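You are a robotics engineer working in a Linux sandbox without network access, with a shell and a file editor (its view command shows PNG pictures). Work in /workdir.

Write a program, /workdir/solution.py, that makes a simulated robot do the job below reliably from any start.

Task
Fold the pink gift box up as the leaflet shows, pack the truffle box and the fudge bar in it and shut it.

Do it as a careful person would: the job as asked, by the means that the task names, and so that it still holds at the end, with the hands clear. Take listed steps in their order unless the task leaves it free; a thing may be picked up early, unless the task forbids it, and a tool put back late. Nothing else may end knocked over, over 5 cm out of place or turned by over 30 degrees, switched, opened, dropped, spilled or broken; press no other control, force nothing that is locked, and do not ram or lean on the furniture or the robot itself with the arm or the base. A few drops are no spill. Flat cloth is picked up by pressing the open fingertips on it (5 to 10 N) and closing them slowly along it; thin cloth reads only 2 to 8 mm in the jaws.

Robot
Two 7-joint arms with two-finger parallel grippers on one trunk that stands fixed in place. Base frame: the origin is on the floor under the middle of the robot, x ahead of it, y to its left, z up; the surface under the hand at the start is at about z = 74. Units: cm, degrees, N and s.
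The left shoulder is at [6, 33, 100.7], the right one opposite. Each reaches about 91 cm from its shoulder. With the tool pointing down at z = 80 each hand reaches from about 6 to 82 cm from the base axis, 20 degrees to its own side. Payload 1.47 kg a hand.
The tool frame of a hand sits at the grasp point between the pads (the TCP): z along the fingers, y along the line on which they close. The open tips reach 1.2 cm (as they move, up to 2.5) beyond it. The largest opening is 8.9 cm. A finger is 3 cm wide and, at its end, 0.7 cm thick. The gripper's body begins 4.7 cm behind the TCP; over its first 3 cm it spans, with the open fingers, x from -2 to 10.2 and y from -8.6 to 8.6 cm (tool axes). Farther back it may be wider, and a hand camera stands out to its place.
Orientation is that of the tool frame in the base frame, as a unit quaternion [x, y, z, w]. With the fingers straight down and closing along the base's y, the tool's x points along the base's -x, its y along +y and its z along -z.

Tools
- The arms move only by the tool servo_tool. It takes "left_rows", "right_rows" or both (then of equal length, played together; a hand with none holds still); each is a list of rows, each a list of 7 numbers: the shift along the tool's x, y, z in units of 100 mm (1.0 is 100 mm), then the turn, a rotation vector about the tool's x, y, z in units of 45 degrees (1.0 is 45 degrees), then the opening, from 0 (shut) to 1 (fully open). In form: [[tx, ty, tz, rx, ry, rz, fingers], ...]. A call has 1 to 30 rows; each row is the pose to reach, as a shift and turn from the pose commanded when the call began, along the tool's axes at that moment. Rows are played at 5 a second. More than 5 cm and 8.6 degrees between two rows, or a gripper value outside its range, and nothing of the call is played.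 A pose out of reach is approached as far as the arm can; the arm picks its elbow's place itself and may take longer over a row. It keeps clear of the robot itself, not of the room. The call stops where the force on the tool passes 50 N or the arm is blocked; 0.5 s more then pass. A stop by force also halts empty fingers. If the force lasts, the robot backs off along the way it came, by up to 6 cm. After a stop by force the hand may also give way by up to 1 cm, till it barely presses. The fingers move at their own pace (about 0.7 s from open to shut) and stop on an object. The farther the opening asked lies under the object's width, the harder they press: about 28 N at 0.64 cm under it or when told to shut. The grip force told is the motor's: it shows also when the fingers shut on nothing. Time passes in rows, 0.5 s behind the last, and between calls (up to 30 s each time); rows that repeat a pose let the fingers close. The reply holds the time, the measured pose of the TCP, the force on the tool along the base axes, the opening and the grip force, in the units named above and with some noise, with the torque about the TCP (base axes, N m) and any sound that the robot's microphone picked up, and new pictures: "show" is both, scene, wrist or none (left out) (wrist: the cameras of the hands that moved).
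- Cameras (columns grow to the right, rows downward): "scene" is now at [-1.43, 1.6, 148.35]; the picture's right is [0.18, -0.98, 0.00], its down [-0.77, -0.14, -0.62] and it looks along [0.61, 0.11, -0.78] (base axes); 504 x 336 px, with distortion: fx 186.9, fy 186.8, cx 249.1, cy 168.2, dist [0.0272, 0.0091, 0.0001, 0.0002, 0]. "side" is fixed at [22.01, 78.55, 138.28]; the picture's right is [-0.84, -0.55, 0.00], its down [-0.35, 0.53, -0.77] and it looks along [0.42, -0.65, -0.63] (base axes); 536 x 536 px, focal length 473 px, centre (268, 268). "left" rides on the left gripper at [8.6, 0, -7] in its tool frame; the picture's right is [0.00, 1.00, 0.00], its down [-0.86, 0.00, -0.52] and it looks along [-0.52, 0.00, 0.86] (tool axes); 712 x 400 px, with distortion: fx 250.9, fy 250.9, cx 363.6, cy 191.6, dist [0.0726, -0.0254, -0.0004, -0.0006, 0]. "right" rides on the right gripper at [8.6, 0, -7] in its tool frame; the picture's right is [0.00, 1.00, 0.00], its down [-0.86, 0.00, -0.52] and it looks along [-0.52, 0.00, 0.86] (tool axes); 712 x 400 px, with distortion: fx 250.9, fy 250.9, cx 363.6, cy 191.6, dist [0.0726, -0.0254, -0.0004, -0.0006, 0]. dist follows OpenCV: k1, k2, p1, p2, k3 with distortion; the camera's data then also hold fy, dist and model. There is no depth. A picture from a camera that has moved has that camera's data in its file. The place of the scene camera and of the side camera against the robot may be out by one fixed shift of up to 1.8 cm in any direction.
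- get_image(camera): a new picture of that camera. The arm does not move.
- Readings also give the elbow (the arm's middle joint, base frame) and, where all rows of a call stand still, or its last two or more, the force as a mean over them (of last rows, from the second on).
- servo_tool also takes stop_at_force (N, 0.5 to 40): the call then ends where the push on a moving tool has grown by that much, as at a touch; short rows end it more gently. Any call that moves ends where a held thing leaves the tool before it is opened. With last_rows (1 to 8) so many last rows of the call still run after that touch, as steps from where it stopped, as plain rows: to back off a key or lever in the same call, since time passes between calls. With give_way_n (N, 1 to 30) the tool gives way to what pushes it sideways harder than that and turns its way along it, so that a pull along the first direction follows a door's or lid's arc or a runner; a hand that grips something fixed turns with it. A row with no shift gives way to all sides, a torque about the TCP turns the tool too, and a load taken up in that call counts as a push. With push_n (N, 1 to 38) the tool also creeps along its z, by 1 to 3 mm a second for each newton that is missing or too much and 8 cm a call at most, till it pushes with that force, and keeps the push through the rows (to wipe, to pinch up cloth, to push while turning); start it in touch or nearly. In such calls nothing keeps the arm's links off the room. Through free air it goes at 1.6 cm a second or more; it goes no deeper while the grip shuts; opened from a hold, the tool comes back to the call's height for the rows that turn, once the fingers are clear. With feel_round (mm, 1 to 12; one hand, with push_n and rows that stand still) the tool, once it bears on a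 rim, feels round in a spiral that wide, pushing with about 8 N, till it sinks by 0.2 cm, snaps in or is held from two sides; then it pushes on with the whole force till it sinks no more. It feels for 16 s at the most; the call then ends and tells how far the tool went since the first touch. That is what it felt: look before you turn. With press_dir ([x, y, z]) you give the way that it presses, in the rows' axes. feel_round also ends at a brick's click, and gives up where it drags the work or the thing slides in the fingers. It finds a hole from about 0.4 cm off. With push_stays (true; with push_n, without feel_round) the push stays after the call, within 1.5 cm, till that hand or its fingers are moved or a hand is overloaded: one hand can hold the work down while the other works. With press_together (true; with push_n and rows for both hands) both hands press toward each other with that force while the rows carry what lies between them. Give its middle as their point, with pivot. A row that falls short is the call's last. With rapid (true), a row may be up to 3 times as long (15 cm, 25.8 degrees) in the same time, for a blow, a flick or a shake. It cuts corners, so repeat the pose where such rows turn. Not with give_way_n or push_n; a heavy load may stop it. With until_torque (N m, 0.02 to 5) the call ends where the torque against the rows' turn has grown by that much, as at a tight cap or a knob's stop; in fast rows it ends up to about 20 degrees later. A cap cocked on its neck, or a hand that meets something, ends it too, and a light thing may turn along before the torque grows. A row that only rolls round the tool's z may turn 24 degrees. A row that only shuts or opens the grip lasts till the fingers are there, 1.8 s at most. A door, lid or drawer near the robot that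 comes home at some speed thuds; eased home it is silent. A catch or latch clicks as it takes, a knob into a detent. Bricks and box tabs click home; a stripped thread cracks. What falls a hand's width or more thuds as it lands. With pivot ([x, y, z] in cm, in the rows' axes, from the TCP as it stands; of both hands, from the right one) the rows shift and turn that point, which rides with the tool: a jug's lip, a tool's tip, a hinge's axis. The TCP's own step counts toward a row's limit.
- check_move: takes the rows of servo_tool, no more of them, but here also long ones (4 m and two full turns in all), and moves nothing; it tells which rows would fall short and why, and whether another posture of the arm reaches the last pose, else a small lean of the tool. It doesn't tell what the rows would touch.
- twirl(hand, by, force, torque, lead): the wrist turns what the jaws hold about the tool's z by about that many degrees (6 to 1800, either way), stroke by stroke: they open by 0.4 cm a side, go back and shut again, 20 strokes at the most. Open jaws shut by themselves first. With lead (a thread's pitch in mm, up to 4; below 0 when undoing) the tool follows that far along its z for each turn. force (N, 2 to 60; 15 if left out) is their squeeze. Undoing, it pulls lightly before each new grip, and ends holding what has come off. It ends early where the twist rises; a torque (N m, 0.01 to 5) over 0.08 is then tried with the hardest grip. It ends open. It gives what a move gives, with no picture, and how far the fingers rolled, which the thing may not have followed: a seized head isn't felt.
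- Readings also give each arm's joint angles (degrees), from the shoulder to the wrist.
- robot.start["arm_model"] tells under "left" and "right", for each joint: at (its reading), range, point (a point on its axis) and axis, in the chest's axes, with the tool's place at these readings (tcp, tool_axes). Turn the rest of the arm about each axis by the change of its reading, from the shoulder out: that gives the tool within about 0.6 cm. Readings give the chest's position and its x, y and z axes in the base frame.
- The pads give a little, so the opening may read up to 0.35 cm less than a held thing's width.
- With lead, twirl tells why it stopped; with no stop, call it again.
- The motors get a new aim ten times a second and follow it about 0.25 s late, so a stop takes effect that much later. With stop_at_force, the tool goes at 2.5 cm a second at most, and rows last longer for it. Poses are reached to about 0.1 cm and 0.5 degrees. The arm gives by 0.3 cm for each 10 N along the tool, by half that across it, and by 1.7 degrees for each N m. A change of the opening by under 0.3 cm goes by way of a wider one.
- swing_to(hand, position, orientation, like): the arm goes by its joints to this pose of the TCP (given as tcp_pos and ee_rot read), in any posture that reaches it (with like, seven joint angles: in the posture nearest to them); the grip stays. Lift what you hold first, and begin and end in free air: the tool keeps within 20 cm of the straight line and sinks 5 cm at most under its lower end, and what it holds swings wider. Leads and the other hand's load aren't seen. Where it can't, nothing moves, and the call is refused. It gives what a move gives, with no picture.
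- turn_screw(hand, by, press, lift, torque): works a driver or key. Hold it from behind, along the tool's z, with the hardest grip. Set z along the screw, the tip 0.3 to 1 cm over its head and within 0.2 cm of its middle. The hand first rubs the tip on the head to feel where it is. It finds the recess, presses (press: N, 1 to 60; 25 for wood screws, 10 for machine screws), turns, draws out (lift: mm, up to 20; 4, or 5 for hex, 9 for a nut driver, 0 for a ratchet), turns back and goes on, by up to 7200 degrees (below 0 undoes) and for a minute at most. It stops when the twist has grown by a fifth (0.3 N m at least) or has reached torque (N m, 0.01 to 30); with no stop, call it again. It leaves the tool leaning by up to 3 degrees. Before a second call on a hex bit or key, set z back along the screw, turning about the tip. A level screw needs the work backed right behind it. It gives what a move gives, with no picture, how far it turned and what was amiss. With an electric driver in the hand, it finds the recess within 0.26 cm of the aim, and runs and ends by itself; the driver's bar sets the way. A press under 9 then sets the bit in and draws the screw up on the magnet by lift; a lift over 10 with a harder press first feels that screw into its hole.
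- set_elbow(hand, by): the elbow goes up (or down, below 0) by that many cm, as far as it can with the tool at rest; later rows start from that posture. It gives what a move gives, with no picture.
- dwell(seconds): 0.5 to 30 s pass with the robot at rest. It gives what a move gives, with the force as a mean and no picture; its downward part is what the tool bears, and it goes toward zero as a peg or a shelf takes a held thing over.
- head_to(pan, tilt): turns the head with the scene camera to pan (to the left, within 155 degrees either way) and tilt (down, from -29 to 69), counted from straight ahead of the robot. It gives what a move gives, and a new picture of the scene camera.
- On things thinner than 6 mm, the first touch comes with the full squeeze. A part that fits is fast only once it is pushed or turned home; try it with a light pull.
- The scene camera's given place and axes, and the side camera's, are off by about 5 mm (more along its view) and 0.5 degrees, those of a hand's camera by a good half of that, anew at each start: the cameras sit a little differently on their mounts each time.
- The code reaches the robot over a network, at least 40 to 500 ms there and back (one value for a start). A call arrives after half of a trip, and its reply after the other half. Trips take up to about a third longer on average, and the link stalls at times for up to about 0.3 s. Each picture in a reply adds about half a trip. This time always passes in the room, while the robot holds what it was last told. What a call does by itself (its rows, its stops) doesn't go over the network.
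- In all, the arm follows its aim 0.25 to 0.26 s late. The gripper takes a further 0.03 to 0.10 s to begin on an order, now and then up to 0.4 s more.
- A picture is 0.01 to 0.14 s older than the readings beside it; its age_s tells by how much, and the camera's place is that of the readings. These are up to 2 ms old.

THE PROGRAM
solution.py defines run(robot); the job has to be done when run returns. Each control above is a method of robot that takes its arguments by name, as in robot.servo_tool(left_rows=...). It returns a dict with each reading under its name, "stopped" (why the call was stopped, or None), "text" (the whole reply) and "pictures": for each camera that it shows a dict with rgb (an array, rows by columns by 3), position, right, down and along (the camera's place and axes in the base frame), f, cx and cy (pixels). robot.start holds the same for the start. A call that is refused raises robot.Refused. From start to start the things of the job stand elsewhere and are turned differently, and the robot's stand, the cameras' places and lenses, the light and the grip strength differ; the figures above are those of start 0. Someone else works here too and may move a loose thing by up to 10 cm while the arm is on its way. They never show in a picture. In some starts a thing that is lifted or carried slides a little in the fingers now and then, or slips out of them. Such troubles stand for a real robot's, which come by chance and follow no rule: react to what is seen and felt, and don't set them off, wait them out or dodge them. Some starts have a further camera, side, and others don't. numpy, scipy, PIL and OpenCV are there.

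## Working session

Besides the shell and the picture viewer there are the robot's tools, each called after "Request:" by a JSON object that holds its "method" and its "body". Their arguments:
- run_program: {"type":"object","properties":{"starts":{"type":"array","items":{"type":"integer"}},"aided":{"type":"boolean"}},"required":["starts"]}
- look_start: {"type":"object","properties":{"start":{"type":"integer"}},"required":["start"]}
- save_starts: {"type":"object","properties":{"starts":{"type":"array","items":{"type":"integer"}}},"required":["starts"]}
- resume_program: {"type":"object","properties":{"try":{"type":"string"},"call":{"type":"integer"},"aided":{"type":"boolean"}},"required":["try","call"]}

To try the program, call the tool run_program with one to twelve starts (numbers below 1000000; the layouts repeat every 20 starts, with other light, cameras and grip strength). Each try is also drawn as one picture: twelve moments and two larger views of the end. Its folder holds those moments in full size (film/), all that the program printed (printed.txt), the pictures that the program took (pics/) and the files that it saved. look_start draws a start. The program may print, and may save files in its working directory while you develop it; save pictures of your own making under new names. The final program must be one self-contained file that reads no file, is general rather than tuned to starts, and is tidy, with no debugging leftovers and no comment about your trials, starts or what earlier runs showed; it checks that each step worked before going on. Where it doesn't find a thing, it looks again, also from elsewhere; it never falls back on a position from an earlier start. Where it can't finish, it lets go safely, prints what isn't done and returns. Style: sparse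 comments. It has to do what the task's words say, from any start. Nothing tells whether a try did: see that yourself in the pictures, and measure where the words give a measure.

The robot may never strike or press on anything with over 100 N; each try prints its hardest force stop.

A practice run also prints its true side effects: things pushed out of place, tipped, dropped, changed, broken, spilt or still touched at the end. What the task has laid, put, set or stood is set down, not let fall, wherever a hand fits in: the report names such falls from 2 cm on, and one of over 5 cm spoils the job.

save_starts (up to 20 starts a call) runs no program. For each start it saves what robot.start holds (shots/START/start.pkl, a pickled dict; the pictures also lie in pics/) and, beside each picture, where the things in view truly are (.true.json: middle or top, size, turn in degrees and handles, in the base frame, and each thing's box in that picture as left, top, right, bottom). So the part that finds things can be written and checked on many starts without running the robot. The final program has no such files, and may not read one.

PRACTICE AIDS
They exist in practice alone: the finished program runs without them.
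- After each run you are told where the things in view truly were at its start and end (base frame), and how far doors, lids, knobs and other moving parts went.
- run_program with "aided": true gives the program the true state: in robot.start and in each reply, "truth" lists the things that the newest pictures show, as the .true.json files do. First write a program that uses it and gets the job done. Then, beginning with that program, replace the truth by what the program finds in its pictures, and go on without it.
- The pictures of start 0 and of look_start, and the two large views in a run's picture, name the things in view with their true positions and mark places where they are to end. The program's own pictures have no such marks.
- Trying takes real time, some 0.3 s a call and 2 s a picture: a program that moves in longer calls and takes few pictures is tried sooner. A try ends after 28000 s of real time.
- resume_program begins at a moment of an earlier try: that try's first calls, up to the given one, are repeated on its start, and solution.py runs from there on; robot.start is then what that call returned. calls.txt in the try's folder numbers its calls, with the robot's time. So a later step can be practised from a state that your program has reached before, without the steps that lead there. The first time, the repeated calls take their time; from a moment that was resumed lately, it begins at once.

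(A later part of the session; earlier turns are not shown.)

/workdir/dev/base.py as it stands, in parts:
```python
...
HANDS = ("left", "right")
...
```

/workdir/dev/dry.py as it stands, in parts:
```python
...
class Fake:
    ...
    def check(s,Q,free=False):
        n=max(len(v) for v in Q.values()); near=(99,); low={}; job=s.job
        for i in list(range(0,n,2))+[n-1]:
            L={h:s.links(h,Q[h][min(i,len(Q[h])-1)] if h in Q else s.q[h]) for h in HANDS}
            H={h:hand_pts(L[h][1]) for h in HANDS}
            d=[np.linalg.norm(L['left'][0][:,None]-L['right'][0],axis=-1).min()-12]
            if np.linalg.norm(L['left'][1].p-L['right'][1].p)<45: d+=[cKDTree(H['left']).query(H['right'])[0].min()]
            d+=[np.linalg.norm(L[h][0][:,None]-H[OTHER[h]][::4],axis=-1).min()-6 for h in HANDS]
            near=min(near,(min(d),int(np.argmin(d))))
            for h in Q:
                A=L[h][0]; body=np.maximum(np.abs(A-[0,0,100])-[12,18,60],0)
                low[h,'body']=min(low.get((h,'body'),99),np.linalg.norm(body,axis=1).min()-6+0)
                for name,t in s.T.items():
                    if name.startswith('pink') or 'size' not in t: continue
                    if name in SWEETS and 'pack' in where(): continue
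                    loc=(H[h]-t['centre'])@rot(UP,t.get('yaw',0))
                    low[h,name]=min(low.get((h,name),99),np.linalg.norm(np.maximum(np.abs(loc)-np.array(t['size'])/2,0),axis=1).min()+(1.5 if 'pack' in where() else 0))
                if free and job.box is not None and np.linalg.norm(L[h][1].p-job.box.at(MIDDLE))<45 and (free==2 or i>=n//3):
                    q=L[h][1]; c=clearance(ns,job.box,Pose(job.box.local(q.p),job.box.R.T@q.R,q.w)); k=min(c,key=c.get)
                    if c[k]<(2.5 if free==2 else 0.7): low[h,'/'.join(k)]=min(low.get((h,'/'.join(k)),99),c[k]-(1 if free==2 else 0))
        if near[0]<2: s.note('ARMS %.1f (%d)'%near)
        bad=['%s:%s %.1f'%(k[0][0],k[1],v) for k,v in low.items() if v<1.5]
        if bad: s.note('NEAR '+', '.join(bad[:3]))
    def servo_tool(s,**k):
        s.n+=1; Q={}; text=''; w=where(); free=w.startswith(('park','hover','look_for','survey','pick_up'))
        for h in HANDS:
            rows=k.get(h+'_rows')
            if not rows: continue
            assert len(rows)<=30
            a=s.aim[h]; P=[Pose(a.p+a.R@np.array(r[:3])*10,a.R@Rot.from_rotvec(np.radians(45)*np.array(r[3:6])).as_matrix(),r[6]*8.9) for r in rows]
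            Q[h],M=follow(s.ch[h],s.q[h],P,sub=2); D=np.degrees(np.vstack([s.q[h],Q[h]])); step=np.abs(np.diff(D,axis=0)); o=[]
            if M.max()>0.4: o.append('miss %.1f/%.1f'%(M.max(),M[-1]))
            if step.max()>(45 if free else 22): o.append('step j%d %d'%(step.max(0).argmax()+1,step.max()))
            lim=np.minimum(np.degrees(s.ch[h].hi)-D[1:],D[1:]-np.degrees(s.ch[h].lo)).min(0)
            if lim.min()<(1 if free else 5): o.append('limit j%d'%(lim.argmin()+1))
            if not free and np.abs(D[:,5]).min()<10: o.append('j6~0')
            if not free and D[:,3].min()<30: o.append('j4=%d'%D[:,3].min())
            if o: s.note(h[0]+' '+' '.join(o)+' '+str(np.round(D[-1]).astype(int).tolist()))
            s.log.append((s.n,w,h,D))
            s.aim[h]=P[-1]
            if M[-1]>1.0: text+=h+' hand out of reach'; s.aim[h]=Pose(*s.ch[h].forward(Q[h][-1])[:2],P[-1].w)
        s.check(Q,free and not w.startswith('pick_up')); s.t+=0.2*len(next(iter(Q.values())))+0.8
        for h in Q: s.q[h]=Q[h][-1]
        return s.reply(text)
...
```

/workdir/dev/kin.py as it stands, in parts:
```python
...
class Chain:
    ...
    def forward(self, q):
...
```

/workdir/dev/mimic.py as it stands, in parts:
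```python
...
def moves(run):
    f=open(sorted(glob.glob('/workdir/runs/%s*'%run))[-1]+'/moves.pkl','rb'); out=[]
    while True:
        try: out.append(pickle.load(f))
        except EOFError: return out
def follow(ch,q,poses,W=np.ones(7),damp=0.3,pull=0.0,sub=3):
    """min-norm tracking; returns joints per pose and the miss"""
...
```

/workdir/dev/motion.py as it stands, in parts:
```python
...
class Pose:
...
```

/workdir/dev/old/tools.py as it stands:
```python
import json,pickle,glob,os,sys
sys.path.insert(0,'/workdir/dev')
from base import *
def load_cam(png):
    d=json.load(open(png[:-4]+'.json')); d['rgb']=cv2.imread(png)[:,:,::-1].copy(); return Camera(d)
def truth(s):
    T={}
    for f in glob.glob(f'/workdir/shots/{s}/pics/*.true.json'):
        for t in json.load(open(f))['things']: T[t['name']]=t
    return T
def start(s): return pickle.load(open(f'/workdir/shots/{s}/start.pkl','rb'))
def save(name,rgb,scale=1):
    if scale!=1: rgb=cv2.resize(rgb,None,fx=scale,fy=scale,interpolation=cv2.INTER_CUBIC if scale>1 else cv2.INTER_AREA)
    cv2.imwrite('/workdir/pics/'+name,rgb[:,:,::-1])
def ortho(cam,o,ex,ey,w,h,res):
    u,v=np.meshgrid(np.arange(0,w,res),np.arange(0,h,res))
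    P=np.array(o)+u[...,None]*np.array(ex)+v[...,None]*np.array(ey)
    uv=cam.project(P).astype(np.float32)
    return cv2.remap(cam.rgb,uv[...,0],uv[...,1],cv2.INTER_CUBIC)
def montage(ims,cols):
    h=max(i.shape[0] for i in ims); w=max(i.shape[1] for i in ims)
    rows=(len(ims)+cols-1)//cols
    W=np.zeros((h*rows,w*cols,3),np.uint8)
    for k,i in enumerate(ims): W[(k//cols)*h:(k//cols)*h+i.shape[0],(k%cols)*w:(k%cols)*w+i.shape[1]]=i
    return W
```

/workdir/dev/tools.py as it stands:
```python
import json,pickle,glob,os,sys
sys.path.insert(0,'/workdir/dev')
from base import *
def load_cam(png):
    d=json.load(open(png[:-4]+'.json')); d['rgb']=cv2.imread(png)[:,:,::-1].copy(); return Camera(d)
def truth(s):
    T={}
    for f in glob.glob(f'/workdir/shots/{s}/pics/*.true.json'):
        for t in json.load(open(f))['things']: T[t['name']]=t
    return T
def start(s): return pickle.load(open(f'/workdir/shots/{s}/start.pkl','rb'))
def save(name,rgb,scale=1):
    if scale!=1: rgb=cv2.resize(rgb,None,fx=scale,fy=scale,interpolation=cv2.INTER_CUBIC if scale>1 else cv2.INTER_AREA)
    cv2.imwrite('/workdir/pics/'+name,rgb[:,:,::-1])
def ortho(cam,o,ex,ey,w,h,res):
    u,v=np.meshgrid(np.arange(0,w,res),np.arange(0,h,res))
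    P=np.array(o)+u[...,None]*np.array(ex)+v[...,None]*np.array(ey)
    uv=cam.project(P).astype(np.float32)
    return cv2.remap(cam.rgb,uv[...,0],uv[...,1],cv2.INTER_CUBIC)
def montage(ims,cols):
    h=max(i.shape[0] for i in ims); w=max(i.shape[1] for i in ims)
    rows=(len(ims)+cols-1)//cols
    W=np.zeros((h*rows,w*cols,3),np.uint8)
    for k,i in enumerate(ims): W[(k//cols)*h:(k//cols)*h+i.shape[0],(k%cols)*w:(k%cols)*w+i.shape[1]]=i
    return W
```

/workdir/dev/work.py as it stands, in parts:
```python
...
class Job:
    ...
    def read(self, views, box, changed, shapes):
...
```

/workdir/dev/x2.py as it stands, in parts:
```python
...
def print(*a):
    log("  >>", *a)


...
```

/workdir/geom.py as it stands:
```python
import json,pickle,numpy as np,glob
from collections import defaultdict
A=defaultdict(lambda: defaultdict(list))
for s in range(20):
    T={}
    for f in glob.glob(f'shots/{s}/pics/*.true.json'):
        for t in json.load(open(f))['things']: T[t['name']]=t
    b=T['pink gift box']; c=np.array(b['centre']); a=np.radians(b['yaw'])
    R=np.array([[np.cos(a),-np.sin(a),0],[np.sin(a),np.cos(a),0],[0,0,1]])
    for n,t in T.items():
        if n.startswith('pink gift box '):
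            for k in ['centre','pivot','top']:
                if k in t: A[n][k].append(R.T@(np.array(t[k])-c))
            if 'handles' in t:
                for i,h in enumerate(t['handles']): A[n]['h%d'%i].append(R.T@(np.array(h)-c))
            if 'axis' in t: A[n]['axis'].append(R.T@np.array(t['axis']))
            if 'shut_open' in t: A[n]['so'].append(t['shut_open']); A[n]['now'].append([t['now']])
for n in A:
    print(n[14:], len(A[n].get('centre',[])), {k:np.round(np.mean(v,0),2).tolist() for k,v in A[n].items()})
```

```bash
cd /workdir/dev; ls ../runs | tail -12; cat > t10.py <<'EOF'
from mimic import *
np.set_printoptions(precision=0,suppress=True,linewidth=200)
st=start(7); CH={h:Chain(st,h) for h in HANDS}
for run in sys.argv[1:]:
    M=moves(run)
    for a,b in zip(M,M[1:]):
        for h in HANDS:
            rows=b[2].get(h+'_rows')
            if not rows or b[3]['stopped']: continue
            q0,q1=np.radians(a[3][h+'_joint angles']),np.radians(b[3][h+'_joint angles'])
            if np.abs(q1-q0).max()<0.2: continue
            p,R,_,_=CH[h].forward(q0)
            Q,m=follow(CH[h],q0,[Pose(p+R@np.array(r[:3])*10,R@Rot.from_rotvec(np.radians(45)*np.array(r[3:6])).as_matrix(),0) for r in rows])
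            p,R,_,P=CH[h].forward(q1)
            print(b[0],h[0],np.degrees(q1),'err',np.degrees(Q[-1]-q1)[[0,2,4]],'wrist',p-24.7*R[:,2],'elbow',P[3])
EOF
python3 t10.py 048 | cut -c1-150; grep -rh "body\|robot itself\|other arm" ../runs/*/log.txt | cut -c1-200 | sort | uniq -c | sort -rn | head
```

```text
039_start7
039_start8
039_start9
040_start7
041_start7
042_start7
043_start7
044_start7
045_start7
046_start7
047_start7
048_start7
215 r [  36.   28.   19.  120.   69.   12. -110.] err [ 1. -1. -1.] wrist [ 40.  -1. 100.] elbow [ 20. -21. 124.]
217 l [ -44.   18.    6.  114.   28.   72. -140.] err [-0.  0.  0.] wrist [ 45.  66. 106.] elbow [ 16.  42. 127.]
218 l [ -32.    5.   17.  134.   40.   57. -130.] err [-0.  0.  0.] wrist [ 46.  47. 106.] elbow [ 13.  36. 129.]
219 l [-31. -16.  30. 156.  63.  29. -48.] err [ 0. -0. -0.] wrist [ 36.  39. 108.] elbow [  4.  29. 130.]
222 l [-26.  -5.  37. 156.  63.   9. -45.] err [-1.  1.  1.] wrist [ 36.  34. 105.] elbow [  9.  31. 130.]
223 l [-91.  -3.  95. 160. -11.  -2.  19.] err [ 5. -5.  1.] wrist [ 37.  29. 103.] elbow [ 11.  31. 130.]
225 l [-117.   -2.  121.  161.   -6.   -4.   13.] err [ 0. -0. -1.] wrist [ 36.  30. 102.] elbow [ 12.  32. 130.]
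230 l [-137.   -5.  141.  161.   -6.   -8.   12.] err [-9. 10.  6.] wrist [ 36.  30. 101.] elbow [ 13.  31. 129.]
232 l [-131.   14.  125.  160.  -56.   11.   49.] err [ 99. -81.  86.] wrist [ 35.  30. 106.] elbow [  7.  39. 130.]
233 l [-140.   49.  123.  147.  -49.   50.   17.] err [-1.  0.  0.] wrist [ 35.  46. 119.] elbow [ -7.  49. 122.]
237 r [  17.   -7.    0.  138.   71.   56. -120.] err [ 1. -2. -0.] wrist [ 44. -26. 110.] elbow [  8. -32. 130.]
240 r [  -2.    4.  -18.  110.   37.   83. -120.] err [ 0. -0. -0.] wrist [ 52. -49. 120.] elbow [ 13. -35. 130.]
251 r [ 55.  40.   8.  84. -40.  48.  83.] err [-0.  0. -0.] wrist [ 34.  23. 108.] elbow [ 19. -14. 120.]
258 r [ 38. -13.   2. 140. -30.  34.  60.] err [ 1. -1. -1.] wrist [ 32.  -6. 118.] elbow [  5. -34. 130.]
263 r [   3.    4.  -23.  110.   37.   83. -120.] err [ 1. -1. -0.] wrist [ 52. -49. 120.] elbow [ 13. -35. 130.]
265 r [  14.   25.   -9.   96.   24.   80. -142.] err [ 1. -1.  0.] wrist [ 63. -27. 111.] elbow [ 23. -30. 125.]
272 r [110.  55. -66. 100.  40.  39.  33.] err [ 1. -0.  1.] wrist [ 34.  17. 108.] elbow [  2.  -8. 116.]
277 r [108.  53. -67.  97.  36.  43.  33.] err [ 0. -0.  0.] wrist [ 36.  17. 111.] elbow [  3.  -8. 117.]
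280 r [ 150.   36. -111.  140.   31.   34.   16.] err [ 0. -0. -1.] wrist [ 32.  -6. 118.] elbow [ -5. -21. 125.]
283 r [ 48.  29.   9.  88.  -6.  63. -35.] err [ 1. -1.  0.] wrist [ 41.  16. 116.] elbow [ 18. -19. 124.]
286 r [ 48.  37.   8.  94.  -8.  49. -34.] err [ 0. -0.  0.] wrist [ 41.  16. 105.] elbow [ 20. -16. 121.]
288 r [ 37.  30.  10. 107.  -8.  43. -53.] err [ 0. -0.  0.] wrist [ 45.   7. 105.] elbow [ 21. -21. 124.]
290 r [   6.   -3.   -2.  134.   64.   65. -124.] err [ 1. -1. -0.] wrist [ 47. -33. 110.] elbow [ 10. -33. 130.]
294 l [-21.   4.  19. 115.  19.  62. -86.] err [-0.  1. -0.] wrist [ 54.  37. 120.] elbow [ 13.  34. 130.]
295 r [ 23.  40.   2.  62.  16.  78. -83.] err [ 0. -0.  0.] wrist [ 66.  -6. 120.] elbow [ 27. -24. 120.]
300 l [-49. -40.  74. 166. -25. -11.  74.] err [ 0. -0. -1.] wrist [ 28.  17. 105.] elbow [ -2.  16. 124.]
300 r [106.  36. -71. 134. -34. -14.  72.] err [-1.  2.  4.] wrist [ 34.  -2. 105.] elbow [  6. -14. 123.]
301 l [ 16. -19. -22. 147.   3.  44.   9.] err [ 0. -0. -0.] wrist [ 41.  38. 115.] elbow [  2.  36. 130.]
302 r [ 57.  18. -37. 109.  26.  53.  -8.] err [ 4. -4.  2.] wrist [ 55. -13. 115.] elbow [ 16. -24. 127.]
303 l [ 14. -16. -25. 135.   3.  54.   3.] err [ 1. -1. -0.] wrist [ 44.  43. 120.] elbow [  3.  36. 130.]
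306 r [ 59.  -8. -36. 127.   6.  53.   6.] err [ 3. -2. -1.] wrist [ 46. -17. 120.] elbow [  9. -34. 130.]
311 l [ -2.  35.   7. 101.  42.  55. -13.] err [ 0. -0.  0.] wrist [ 63.  32. 100.] elbow [ 27.  33. 122.]
315 r [ 28.  16.  -5. 109.  14.  50.  -0.] err [ 1. -1.  0.] wrist [ 55. -13. 115.] elbow [ 18. -27. 128.]
316 r [  7.  34.   9. 110.  86.  87.  -0.] err [-0.  0. -0.] wrist [ 56. -20.  94.] elbow [ 26. -30. 122.]
317 r [  6.  38.  10. 115.  86.  86. -75.] err [ 0. -1.  0.] wrist [ 53. -21.  87.] elbow [ 28. -30. 121.]
318 r [ 29.  16.  -6. 109.  15.  50.  -1.] err [ 1. -1.  0.] wrist [ 55. -13. 115.] elbow [ 18. -27. 128.]
319 l [-16.  23.  -1. 102.  35.  77. -21.] err [ 0. -1.  0.] wrist [ 59.  51. 110.] elbow [ 22.  38. 126.]
320 l [-21.   4.  -5. 116.  31.  84. -25.] err [0. 0. 0.] wrist [ 49.  54. 116.] elbow [ 13.  36. 130.]
323 r [ 29.  -6.  -6. 127.  11.  54.   2.] err [ 1. -1.  0.] wrist [ 46. -17. 120.] elbow [  8. -33. 130.]
328 l [ -3.  35.   7. 102.  42.  55. -13.] err [ 0. -0.  0.] wrist [ 63.  32. 100.] elbow [ 27.  33. 122.]
332 r [ 26.  15.  -3. 110.  13.  50.   0.] err [ 1. -1.  0.] wrist [ 55. -13. 115.] elbow [ 18. -28. 128.]
333 r [ 41.  14.  11. 116. -37.  32. -25.] err [ 2. -2.  0.] wrist [ 34.   8. 113.] elbow [ 14. -24. 128.]
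334 r [ 32.  31.  20. 100. -21.  45. -43.] err [-0.  0.  0.] wrist [ 43.  11. 109.] elbow [ 21. -21. 123.]
341 r [ 17.   5.  16. 123.  -7.  41. -68.] err [ 1. -1.  0.] wrist [ 45.  -7. 116.] elbow [ 13. -29. 129.]
342 l [-17.  22.  -0. 102.  35.  76. -21.] err [ 0. -1.  0.] wrist [ 59.  51. 110.] elbow [ 21.  38. 126.]
343 l [-22.   4.  -4. 117.  31.  83. -24.] err [-0.  0.  0.] wrist [ 49.  54. 116.] elbow [ 13.  36. 130.]
346 r [  10.   -3.   -6.  134.   64.   64. -124.] err [-0.  0.  0.] wrist [ 47. -33. 110.] elbow [ 10. -33. 130.]
352 l [ -3.  35.   8. 102.  42.  54. -13.] err [ 4. -4.  2.] wrist [ 63.  32. 100.] elbow [ 27.  33. 122.]
356 r [ 22.  16.   1. 109.  12.  50.   1.] err [ 1. -0.  0.] wrist [ 55. -13. 115.] elbow [ 18. -28. 127.]
359 l [-21.   4.  -5. 117.  31.  83. -25.] err [-0. -0.  0.] wrist [ 48.  54. 116.] elbow [ 12.  36. 130.]
362 r [ -14.   -4.   17.  134.   65.   66. -125.] err [ 1. -0. -0.] wrist [ 47. -33. 110.] elbow [  9. -32. 130.]
      1    ! {'right': 6.9} right hand out of reach, approached as far as the arm can: row 18 (row 18: the arm would meet the other arm; short by 0.4 cm and 0.0 degrees)
      1    ! {'right': 1.3} right hand out of reach, approached as far as the arm can: row 2 (row 2: the arm would meet the other arm; short by 0.4 cm and 1.0 degrees)
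      1    ! {'left': 9.4} left hand out of reach, approached as far as the arm can: row 16 (row 16: the arm would meet the other arm; short by 3.8 cm and 3.0 degrees)
      1    ! {'left': 7.3} left joints allow a turn about the tool's z of: [0.0, -160.0] / stops so far: 13 / stopped in row 1 (left hand): the arm was blocked (arm near the robot's body); the commanded pose 
      1    ! {'left': 6.2} left joints allow a turn about the tool's z of: [0.0, -160.0] / stops so far: 11 / stopped in row 1 (left hand): the arm was blocked (arm near the robot's body); the commanded pose 
      1    ! {'left': 5.1} left joints allow a turn about the tool's z of: [0.0, -160.0] / stops so far: 9 / stopped in row 1 (left hand): the arm was blocked (arm near the robot's body); the commanded pose i
      1    ! {'left': 4.1} left joints allow a turn about the tool's z of: [0.0, -160.0] / stops so far: 7 / stopped in row 1 (left hand): the arm was blocked (arm near the robot's body); the commanded pose i
      1    ! {'left': 3.9} left joints allow a turn about the tool's z of: [140.0, -170.0] / stops so far: 14 / stopped in row 13 (left hand): the arm was blocked (arm near the robot's body); the commanded po
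      1    ! {'left': 3.0} left joints allow a turn about the tool's z of: [0.0, -160.0] / stops so far: 5 / stopped in row 1 (left hand): the arm was blocked (arm near the robot's body); the commanded pose i
      1    ! {'left': 2.2} stopped in row 8 (right hand): the arm was blocked (hand on the other arm); the commanded pose is now the measured one
```

```bash
cd /workdir/dev; python3 - <<'EOF'
s=open('dry.py').read()
s=s.replace("""A=L[h][0]; body=np.maximum(np.abs(A-[0,0,100])-[12,18,60],0)
                low[h,'body']=min(low.get((h,'body'),99),np.linalg.norm(body,axis=1).min()-6+0)""",
"""A=L[h][0]; body=np.maximum(np.abs(A[6:]-[6,0,100.7])-[0,33,0],0)
                low[h,'body']=min(low.get((h,'body'),99),np.linalg.norm(body,axis=1).min()-20)""")
s=s.replace("""if not free and np.abs(D[:,5]).min()<10: o.append('j6~0')
            if not free and D[:,3].min()<30: o.append('j4=%d'%D[:,3].min())""",
"""sig=min(np.linalg.svd(s.ch[h].forward(q)[2]*np.array([1,1,1,20,20,20])[:,None],compute_uv=False)[-1] for q in Q[h][::-2])
            if not free and sig<2.5: o.append('sig %.1f'%sig)""")
s=s.replace("(45 if free else 22)","(50 if free else 25)")
open('dry.py','w').write(s)
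EOF
(python3 dry.py 0 1 2 3 4 5 6 7 8 9 > /tmp/d1.txt 2>&1 &) ; OMP_NUM_THREADS=1 python3 dry.py 10 11 12 13 14 15 16 17 18 19 > /tmp/d2.txt 2>&1; sleep 20; wc /tmp/d1.txt /tmp/d2.txt; grep == /tmp/d1.txt /tmp/d2.txt -h; cat /tmp/d1.txt /tmp/d2.txt | grep -v == | sed -E 's/^ *[0-9]+ //; s/\[.*//; s/-?[0-9]+\.[0-9]+//g; s/ [0-9]+//g' | sort | uniq -c | sort -rn | head -70
```

```text
  247  2432 14742 /tmp/d1.txt
  216  2028 11998 /tmp/d2.txt
  463  4460 26740 total
== 0 edge 33 t=646 calls 223 0(54,31,-119) 1(54,17,0) 2(56,14,0) 3(48,18,-90) 9(51,13,-75)
== 1 edge 27 t=655 calls 228 0(48,18,-156) 1(46,11,-13) 2(51,11,0) 3(51,16,-90) 9(51,13,-75)
== 2 edge 38 t=534 calls 189 0(57,12,-64) 1(57,6,-10) 2(60,0,-10) 3(52,18,-90)
== 3 edge 33 t=627 calls 218 0(55,8,-75) 1(52,14,0) 2(56,14,0) 3(52,16,-90) 9(51,13,-75)
== 4 edge 33 t=623 calls 216 0(52,18,-63) 1(52,14,-0) 2(56,14,-0) 3(51,16,-90) 9(51,13,-75)
== 5 edge 38 t=632 calls 219 0(58,23,-91) 1(57,13,-13) 2(61,12,0) 3(48,25,-90) 9(51,13,-75)
== 6 edge 38 t=685 calls 239 0(63,29,25) 1(55,17,6) 2(56,17,0) 3(52,16,-90) 9(51,13,-75)
== 7 edge 28 t=602 calls 207 0(48,18,-86) 1(51,14,0) 3(49,20,-90) 9(51,13,-75)
== 8 edge 24 t=615 calls 211 0(44,17,-127) 1(48,8,0) 3(51,20,-90) 9(51,13,-75)
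== 9 edge 33 t=635 calls 221 0(57,33,-53) 1(49,22,0) 2(56,15,0) 3(43,33,-90) 9(53,18,-80)
== 10 edge 39 t=614 calls 212 0(54,20,-84) 1(59,9,-13) 2(62,10,0) 3(52,18,-90) 9(52,12,-75)
== 11 edge 29 t=619 calls 219 0(48,10,-4) 2(52,14,-0) 3(50,19,-90) 9(51,13,-75)
== 12 edge 19 t=611 calls 215 0(43,18,8) 2(50,7,0) 3(52,16,-90) 9(51,13,-75)
== 13 edge 20 t=613 calls 214 0(45,22,-9) 2(50,14,-0) 3(44,26,-90) 9(51,13,-75)
== 14 edge 27 t=625 calls 214 0(46,27,-115) 1(51,14,-0) 3(48,25,-90) 9(51,13,-75)
== 15 edge 34 t=625 calls 216 0(48,7,-73) 1(53,14,0) 2(57,14,0) 3(52,16,-90) 9(51,13,-75)
== 16 edge 23 t=624 calls 216 0(39,12,-55) 1(49,14,-13) 2(50,14,0) 3(52,16,-90) 9(51,13,-75)
== 17 edge 23 t=594 calls 206 0(51,15,9) 1(50,14,-0) 3(49,24,-90) 9(51,13,-75)
== 18 edge 34 t=626 calls 218 0(55,12,-107) 1(56,14,-13) 2(57,14,0) 3(52,16,-90) 9(51,13,-75)
== 19 edge 33 t=626 calls 216 0(52,15,-114) 1(56,14,-0) 3(52,16,-90) 9(51,13,-75)
     40 raise_front: ARMS  (1)
     40 fold_ears: ARMS  (1)
     34 roll_side: l sig  
     31 raise_back: r sig  
     20 roll_side: r sig  
     18 raise_back: NEAR r:body 
     17 fold_wings<close_up: NEAR l:body 
     16 roll_side: l step j5 sig  
     13 fold_wings<close_up: l sig  
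     12 fold_wings<close_up: l step j5 sig  
     11 latch<roll_side: l sig  
     11 drag<drag<place_blank<raise_front: r sig  
     10 put_in<put_in<pack: r sig  
      9 park<park_both<raise_back: NEAR r:body 
      9 park<park_both<pack: swing wide right off sink
      9 hover<raise_back: NEAR r:body 
      8 raise_sides: NEAR r:marble slab 
      8 raise_back: r step j7 sig  
      8 latch<roll_side: l step j5 sig  
      8 fold_wings<close_up: r step j7 sig  
      8 fold_ears: r sig  
      7 lift_flap<raise_front: ARMS  (1)
      7 fold_wings<close_up: r step j5 sig  
      7 drag<drag<place_blank<raise_front: NEAR l:body 
      3 set<take<raise_sides: r sig  
      3 roll_side: NEAR r:body 
      3 park<park_both<pack: NEAR r:pad+/table 
      3 park<park_both<fold_wings<close_up: swing wide right off sink
      3 park<park_both<fold_wings<close_up: swing wide left off sink
      3 park<park_both<fold_wings<close_up: r miss / limit j6 
      3 fold_wings<close_up: r sig  
      3 fold_wings<close_up: l step j1 sig  
      3 drag<drag<place_blank<raise_front: NEAR r:body 
      3 bend_tuck<close_up: NEAR r:truffle box 
      3 bend_tuck<close_up: NEAR r:fudge bar 
      2 put_in<put_in<pack: NEAR r:body 
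      2 park<roll_side: NEAR r:body 
      2 lift_flap<raise_front: NEAR r:marble slab 
      2 latch<roll_side: NEAR r:body 
      2 hover<approach<take<bring<fold_ear: NEAR l:pad-/lid 
      1 touch_down<pick_up<pack: r sig  
      1 touch_down<let_go<put_in<put_in<pa: r sig  
      1 touch_down<let_go<put_in<put_in<pa: r miss / step j3 limit j6 
      1 put_in<put_in<pack: r step j1 sig  
      1 put_in<put_in<pack: r miss / step j5 sig  
      1 put_in<put_in<pack: r miss / step j4 sig  
      1 put_in<put_in<pack: r miss / step j4 limit j4 sig  
      1 put_in<put_in<pack: r miss / step j3 limit j6 sig  
      1 put_in<put_in<pack: r miss / limit j4 sig  
      1 put_in<put_in<pack: l sig  
      1 park<roll_side: swing wide right off sink
      1 park<roll_side: NEAR r:pad+/table 
      1 park<raise_sides: swing wide right off sink
      1 park<park_both<raise_front: swing wide right off sink
      1 park<park_both<raise_front: l miss / step j3 
      1 park<park_both<raise_front: NEAR r:pad+/table 
      1 park<park_both<raise_back: swing wide right off sink
      1 park<park_both<raise_back: r miss / limit j7 
      1 park<park_both<raise_back: NEAR r:pad-/left front ear , r:pad-/table 
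      1 park<park_both<pack: r miss / 
      1 park<leave<bring<fold_ears: swing wide left off sink
      1 park<leave<bring<fold_ears: ARMS  (1)
      1 park<draw_back: swing wide right off sink
      1 park<draw_back: r limit j5 
      1 let_go<put_in<put_in<pack: r sig  
      1 let_go<put_in<put_in<pack: r miss / step j3 limit j6 
      1 latch<roll_side: l step j3 sig  
      1 hover<approach<take<bring<fold_ear: NEAR l:link-/tuck 
      1 fold_wings<close_up: r step j5 
      1 fold_wings<close_up: l step j1 
```

```bash
cd /workdir/dev; cat /tmp/d1.txt /tmp/d2.txt | grep -E "==|miss|wide|table|slab|box|bar|>>|/lid|/tuck|ear |ARMS (0|-)|body -|limit" | cut -c1-140
```

```text
== 0 edge 33 t=646 calls 223 0(54,31,-119) 1(54,17,0) 2(56,14,0) 3(48,18,-90) 9(51,13,-75)
   192 park<park_both<fold_wings<close_up: swing wide left off 40 sink 2
   194 park<park_both<fold_wings<close_up: r miss 0.6/0.0 limit j6 [62, 33, -63, 93, -138, -72, 156]
   195 park<park_both<fold_wings<close_up: swing wide right off 30 sink 5
== 1 edge 27 t=655 calls 228 0(48,18,-156) 1(46,11,-13) 2(51,11,0) 3(51,16,-90) 9(51,13,-75)
   32 park<park_both<raise_front: swing wide right off 22 sink 19
   32 park<park_both<raise_front: NEAR r:pad+/table -2.6
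   52 hover<raise_back: NEAR r:body -0.2
   53 raise_back: NEAR r:body -0.4
   57 raise_back: NEAR r:body -0.1
   59 park<park_both<raise_back: NEAR r:body -0.6
   199 park<park_both<fold_wings<close_up: r miss 0.6/0.0 limit j6 [62, 33, -63, 93, -138, -72, 156]
   200 park<park_both<fold_wings<close_up: swing wide right off 30 sink 5
== 2 edge 38 t=534 calls 189 0(57,12,-64) 1(57,6,-10) 2(60,0,-10) 3(52,18,-90)
   170 park<park_both<pack: swing wide right off 16 sink 15
   180 put_in<put_in<pack: r miss 1.0/0.8 step j5 39 sig 0.4 [49, 77, 56, 23, 99, -80, -109]
   181 put_in<put_in<pack: r miss 4.9/1.4 limit j4 sig 0.1 [47, 84, 62, 25, 91, -75, -106]
   182 put_in<put_in<pack: r miss 26.4/26.4 step j3 44 limit j6 sig 0.0 [10, 90, 64, -1, 111, -95, -166]
   183 touch_down<let_go<put_in<put_in<pa: r miss 26.2/26.2 step j3 31 limit j6 [11, 92, 59, -1, 115, -95, -166]
   184 let_go<put_in<put_in<pack: r miss 31.0/31.0 step j3 25 limit j6 [11, 93, 8, -1, 160, -95, -166]
   >> packing the fudge bar: the right hand was held up
   185 draw_back: r limit j6 [11, 93, 8, -1, 160, -95, -166]
   187 park<draw_back: r limit j5 [37, 51, -5, 47, 175, -93, -144]
   188 park<draw_back: swing wide right off 29 sink 1
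== 3 edge 33 t=627 calls 218 0(55,8,-75) 1(52,14,0) 2(56,14,0) 3(52,16,-90) 9(51,13,-75)
== 4 edge 33 t=623 calls 216 0(52,18,-63) 1(52,14,-0) 2(56,14,-0) 3(51,16,-90) 9(51,13,-75)
   187 park<park_both<fold_wings<close_up: r miss 0.6/0.0 limit j6 [62, 33, -62, 93, -138, -72, 156]
   188 park<park_both<fold_wings<close_up: swing wide right off 30 sink 5
== 5 edge 38 t=632 calls 219 0(58,23,-91) 1(57,13,-13) 2(61,12,0) 3(48,25,-90) 9(51,13,-75)
   51 hover<approach<take<bring<fold_ear: NEAR l:link-/tuck 0.0
   57 park<leave<bring<fold_ears: swing wide left off 11 sink 10
   104 raise_sides: NEAR r:marble slab 0.7
   105 raise_sides: NEAR r:marble slab 0.6
   157 park<park_both<pack: swing wide right off 16 sink 15
   196 bend_tuck<close_up: NEAR r:truffle box 0.2, r:fudge bar 1.4
== 6 edge 38 t=685 calls 239 0(63,29,25) 1(55,17,6) 2(56,17,0) 3(52,16,-90) 9(51,13,-75)
   71 hover<approach<take<bring<fold_ear: NEAR l:pad-/lid 0.0
== 7 edge 28 t=602 calls 207 0(48,18,-86) 1(51,14,0) 3(49,20,-90) 9(51,13,-75)
   36 hover<raise_back: NEAR r:body -0.2
   37 raise_back: NEAR r:body -0.4
   41 raise_back: NEAR r:body -0.1
   43 park<park_both<raise_back: NEAR r:body -0.6
   160 park<park_both<pack: swing wide right off 18 sink 17
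   160 park<park_both<pack: NEAR r:pad+/table 1.4
   184 bend_tuck<close_up: NEAR r:fudge bar 1.5
== 8 edge 24 t=615 calls 211 0(44,17,-127) 1(48,8,0) 3(51,20,-90) 9(51,13,-75)
   12 drag<drag<place_blank<raise_front: NEAR r:body -0.2
   13 drag<drag<place_blank<raise_front: NEAR r:body -0.1
   21 lift_flap<raise_front: NEAR r:marble slab 0.8
   22 lift_flap<raise_front: NEAR r:marble slab 0.8
   40 hover<raise_back: NEAR r:body -3.1
   41 raise_back: NEAR r:body -3.3
   45 raise_back: NEAR r:body -3.1
   47 park<park_both<raise_back: NEAR r:body -3.6
   97 raise_sides: NEAR r:marble slab 1.5
   98 raise_sides: NEAR r:marble slab 1.5
== 9 edge 33 t=635 calls 221 0(57,33,-53) 1(49,22,0) 2(56,15,0) 3(43,33,-90) 9(53,18,-80)
   7 drag<drag<place_blank<raise_front: l miss 0.5/0.5 step j4 42 sig 1.0 [-22, 76, 10, 16, 17, 81, -76]
   9 drag<drag<place_blank<raise_front: l miss 23.7/23.7 limit j4 [-40, 93, -73, 0, 99, 128, -96]
   10 drag<drag<place_blank<raise_front: l limit j4 sig 1.3 [-34, 79, -73, 11, 97, 140, -96]
   11 park<park_both<raise_front: l miss 19.4/16.4 step j3 65 [-36, 71, -27, 21, 60, 148, -132]
   54 hover<approach<take<bring<fold_ear: NEAR l:pad-/lid 0.0
   80 fold_ears: l limit j7 [-24, 9, -4, 143, 71, 44, -139]
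   125 latch<roll_side: NEAR r:body -1.2
   126 park<roll_side: NEAR r:body -2.3
   127 park<roll_side: swing wide right off 19 sink 18
   127 park<roll_side: NEAR r:pad+/table 0.3
   154 put_in<put_in<pack: r miss 1.2/0.9 step j4 36 sig 0.2 [72, 74, -8, 24, -19, 73, 75]
   155 put_in<put_in<pack: r miss 3.7/1.1 step j4 25 limit j4 sig 0.0 [75, 81, -27, 27, 0, 63, 72]
   158 park<park_both<pack: r miss 20.9/20.8 [61, 73, 4, -1, -27, 124, 57]
   190 park<park_both<fold_wings<close_up: swing wide left off 47 sink 0
   198 bend_tuck<close_up: NEAR r:fudge bar 1.0
== 10 edge 39 t=614 calls 212 0(54,20,-84) 1(59,9,-13) 2(62,10,0) 3(52,18,-90) 9(52,12,-75)
   150 park<park_both<pack: swing wide right off 16 sink 15
   189 bend_tuck<close_up: NEAR r:fudge bar 0.2
== 11 edge 29 t=619 calls 219 0(48,10,-4) 2(52,14,-0) 3(50,19,-90) 9(51,13,-75)
   188 park<park_both<fold_wings<close_up: swing wide left off 40 sink 2
== 12 edge 19 t=611 calls 215 0(43,18,8) 2(50,7,0) 3(52,16,-90) 9(51,13,-75)
   42 hover<raise_back: NEAR r:body -1.2
   43 raise_back: NEAR r:body -1.4
   47 raise_back: NEAR r:body -1.1
   51 park<park_both<raise_back: NEAR r:body -1.6
== 13 edge 20 t=613 calls 214 0(45,22,-9) 2(50,14,-0) 3(44,26,-90) 9(51,13,-75)
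   42 hover<raise_back: NEAR r:body -1.2
   43 raise_back: NEAR r:body -1.4
   47 raise_back: NEAR r:body -1.1
   49 park<park_both<raise_back: NEAR r:body -1.6
   101 raise_sides: NEAR r:marble slab 1.5
   102 raise_sides: NEAR r:marble slab 1.3
   121 latch<roll_side: NEAR r:body -0.2
   122 park<roll_side: NEAR r:body -1.3
   154 park<park_both<pack: swing wide right off 18 sink 17
   154 park<park_both<pack: NEAR r:pad+/table 0.9
   167 park<park_both<pack: swing wide right off 19 sink 18
   167 park<park_both<pack: NEAR r:pad+/table 0.1
   191 bend_tuck<close_up: NEAR r:truffle box 0.2
== 14 edge 27 t=625 calls 214 0(46,27,-115) 1(51,14,-0) 3(48,25,-90) 9(51,13,-75)
   40 hover<raise_back: NEAR r:body -0.2
   41 raise_back: NEAR r:body -0.4
   45 raise_back: NEAR r:body -0.1
   47 park<park_both<raise_back: NEAR r:body -0.6
   104 park<raise_sides: swing wide right off 14 sink 14
   152 park<park_both<pack: swing wide right off 16 sink 15
   191 bend_tuck<close_up: NEAR r:truffle box 0.2
== 15 edge 34 t=625 calls 216 0(48,7,-73) 1(53,14,0) 2(57,14,0) 3(52,16,-90) 9(51,13,-75)
   154 park<park_both<pack: swing wide right off 17 sink 16
== 16 edge 23 t=624 calls 216 0(39,12,-55) 1(49,14,-13) 2(50,14,0) 3(52,16,-90) 9(51,13,-75)
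   45 hover<raise_back: NEAR r:body -1.2
   46 raise_back: NEAR r:body -1.4
   50 raise_back: NEAR r:body -1.1
   52 park<park_both<raise_back: NEAR r:body -1.6
   154 park<park_both<pack: swing wide right off 17 sink 16
== 17 edge 23 t=594 calls 206 0(51,15,9) 1(50,14,-0) 3(49,24,-90) 9(51,13,-75)
   35 hover<raise_back: NEAR r:body -1.2
   36 raise_back: NEAR r:body -1.4
   40 raise_back: NEAR r:body -1.1
   42 park<park_both<raise_back: NEAR r:body -1.6
   92 raise_sides: NEAR r:marble slab 1.3
   93 raise_sides: NEAR r:marble slab 1.2
   183 bend_tuck<close_up: NEAR r:truffle box 0.2
== 18 edge 34 t=626 calls 218 0(55,12,-107) 1(56,14,-13) 2(57,14,0) 3(52,16,-90) 9(51,13,-75)
== 19 edge 33 t=626 calls 216 0(52,15,-114) 1(56,14,-0) 3(52,16,-90) 9(51,13,-75)
   46 park<park_both<raise_back: r miss 9.7/9.7 limit j7 [-43, 99, 120, 120, 92, -72, -175]
   47 park<park_both<raise_back: swing wide right off 23 sink 20
   47 park<park_both<raise_back: NEAR r:pad-/left front ear -1.0, r:pad-/table -1.8
```

```bash
cd /workdir/dev; grep -h "refused\|swing" ../runs/04*/log.txt | cut -c1-170 | tail -20; python3 - <<'EOF'
from mimic import *
for run in ('046','048'):
    M=moves(run)
    for a,b in zip(M,M[1:]):
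        if b[1]=='swing_to':
            h=b[2]['hand']; print(run,b[0],h,np.round(a[3][h+'_joint angles']).astype(int).tolist(),'->',np.round(b[3][h+'_joint angles']).astype(int).tolist(),'%.1fs'%(b[3]['t']-a[3]['t']))
EOF
cp -r /workdir/dev /tmp/dev_backup_0430
```

```text
   swing right [21, -8, -2, 140, 72, 54, -120] 
   swing right [24, -10, -3, 142, 73, 53, -120] 
   swing right [17, -4, -1, 136, 70, 57, -121] 
   swing right [17, -4, -1, 136, 70, 57, -121] 
   swing right [18, -5, -1, 137, 71, 56, -121] 
   swing right [19, -6, -2, 138, 71, 56, -121] 
   swing right [19, -7, -2, 139, 71, 55, -121] 
   swing right [18, -5, -1, 137, 71, 56, -121] 
   swing left [-45, 14, 3, 111, 37, 97, -142] 
   swing left [-45, 12, 3, 113, 37, 97, -142] 
   swing left [-45, 14, 3, 110, 37, 97, -142] 
   swing right [32, 19, -4, 109, -35, 46, 91] 
   swing right [19, -7, -2, 138, 71, 56, -121] 
   swing right [19, -7, -2, 138, 71, 56, -121] 
   swing left [-35, 10, 2, 116, 43, 91, -137] 
   swing right [5, -3, -1, 134, 64, 65, -124] 
   swing left [-35, 10, 2, 116, 43, 91, -137] 
   swing right [5, -3, -1, 134, 64, 65, -124] 
   swing left [-35, 10, 2, 116, 43, 91, -137] 
   swing left [-35, 10, 2, 116, 43, 91, -137] Traceback (most recent call last):
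  File "<stdin>", line 3, in <module>
  File "/workdir/dev/mimic.py", line 5, in moves
    f=open(sorted(glob.glob('/workdir/runs/%s*'%run))[-1]+'/moves.pkl','rb'); out=[]
FileNotFoundError: [Errno 2] No such file or directory: '/workdir/runs/046_start7/moves.pkl'
```

```bash
cd /workdir/dev; python3 - <<'EOF'
from mimic import *
for run in ('048',):
    M=moves(run)
    for a,b in zip(M,M[1:]):
        if b[1]=='swing_to':
            h=b[2]['hand']; print(run,b[0],h,np.round(a[3][h+'_joint angles']).astype(int).tolist(),'->',np.round(b[3][h+'_joint angles']).astype(int).tolist(),'%.1fs'%(b[3]['t']-a[3]['t']))
EOF
grep -h "refused" ../runs/0*/log.txt | cut -c1-250 | tail; python3 -c "
from tools import *
s=start(7); print(s['arm_model']['left'])"
```

```text
048 234 left [-140, 49, 123, 147, -49, 50, 17] -> [-45, 14, 3, 111, 37, 97, -142] 4.4s
048 242 right [-2, 4, -18, 110, 37, 83, -120] -> [32, 19, -4, 110, -35, 46, 91] 5.7s
048 259 right [38, -13, 2, 140, -30, 34, 60] -> [22, -7, -5, 138, 70, 55, -120] 4.4s
048 281 right [150, 36, -111, 140, 31, 34, 16] -> [22, -7, -5, 138, 70, 55, -120] 4.7s
048 304 left [14, -16, -25, 135, 3, 54, 3] -> [-34, 10, 0, 116, 43, 91, -137] 3.6s
048 307 right [59, -8, -36, 127, 6, 53, 6] -> [17, -3, -13, 134, 64, 65, -124] 3.4s
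048 321 left [-21, 4, -5, 116, 31, 84, -25] -> [-35, 10, 2, 116, 43, 91, -137] 3.1s
048 324 right [28, -6, -6, 127, 11, 54, 2] -> [15, -3, -10, 134, 64, 65, -123] 3.3s
048 344 left [-22, 4, -4, 117, 31, 83, -24] -> [-30, 10, -3, 116, 44, 92, -138] 3.1s
048 360 left [-21, 4, -5, 117, 31, 83, -25] -> [-34, 10, 1, 116, 43, 91, -138] 3.1s
   swing refused left it found no way there; nothing moved
   swing refused left it found no way there; nothing moved
   swing refused left it found no way there; nothing moved
   swing refused left it found no way there; nothing moved
   refused swing_to it found no way there; nothing moved
{'at': [31.84, -24.01, -18.72, 131.03, -7.89, 72.0, -162.88], 'range': [[-175.0, 175.0], [-116.0, 118.0], [-175.0, 175.0], [-3.0, 181.0], [-175.0, 175.0], [-95.0, 178.0], [-175.0, 175.0]], 'point': [[6.0, 33.0, 0.0], [6.0, 33.0, 0.0], [-4.13, 39.29, 26.77], [0.62, 38.32, 28.79], [34.34, 29.07, 25.51], [34.34, 29.07, 25.51], [41.6, 26.84, 15.81]], 'axis': [[0.0, 0.0, -1.0], [0.5275, 0.8495, 0.0], [0.3456, -0.2146, -0.9135], [0.2505, 0.9593, -0.1306], [-0.9091, 0.2795, 0.309], [0.2938, 0.9559, 0.0], [-0.0001, 0.0001, 1.0]], 'slides': [False, False, False, False, False, False, False], 'tcp': [41.6, 26.84, 0.83], 'tool_axes': [[-1.0, -0.0005, -0.0001], [-0.0005, 1.0, -0.0001], [0.0001, -0.0001, -1.0]]}
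```

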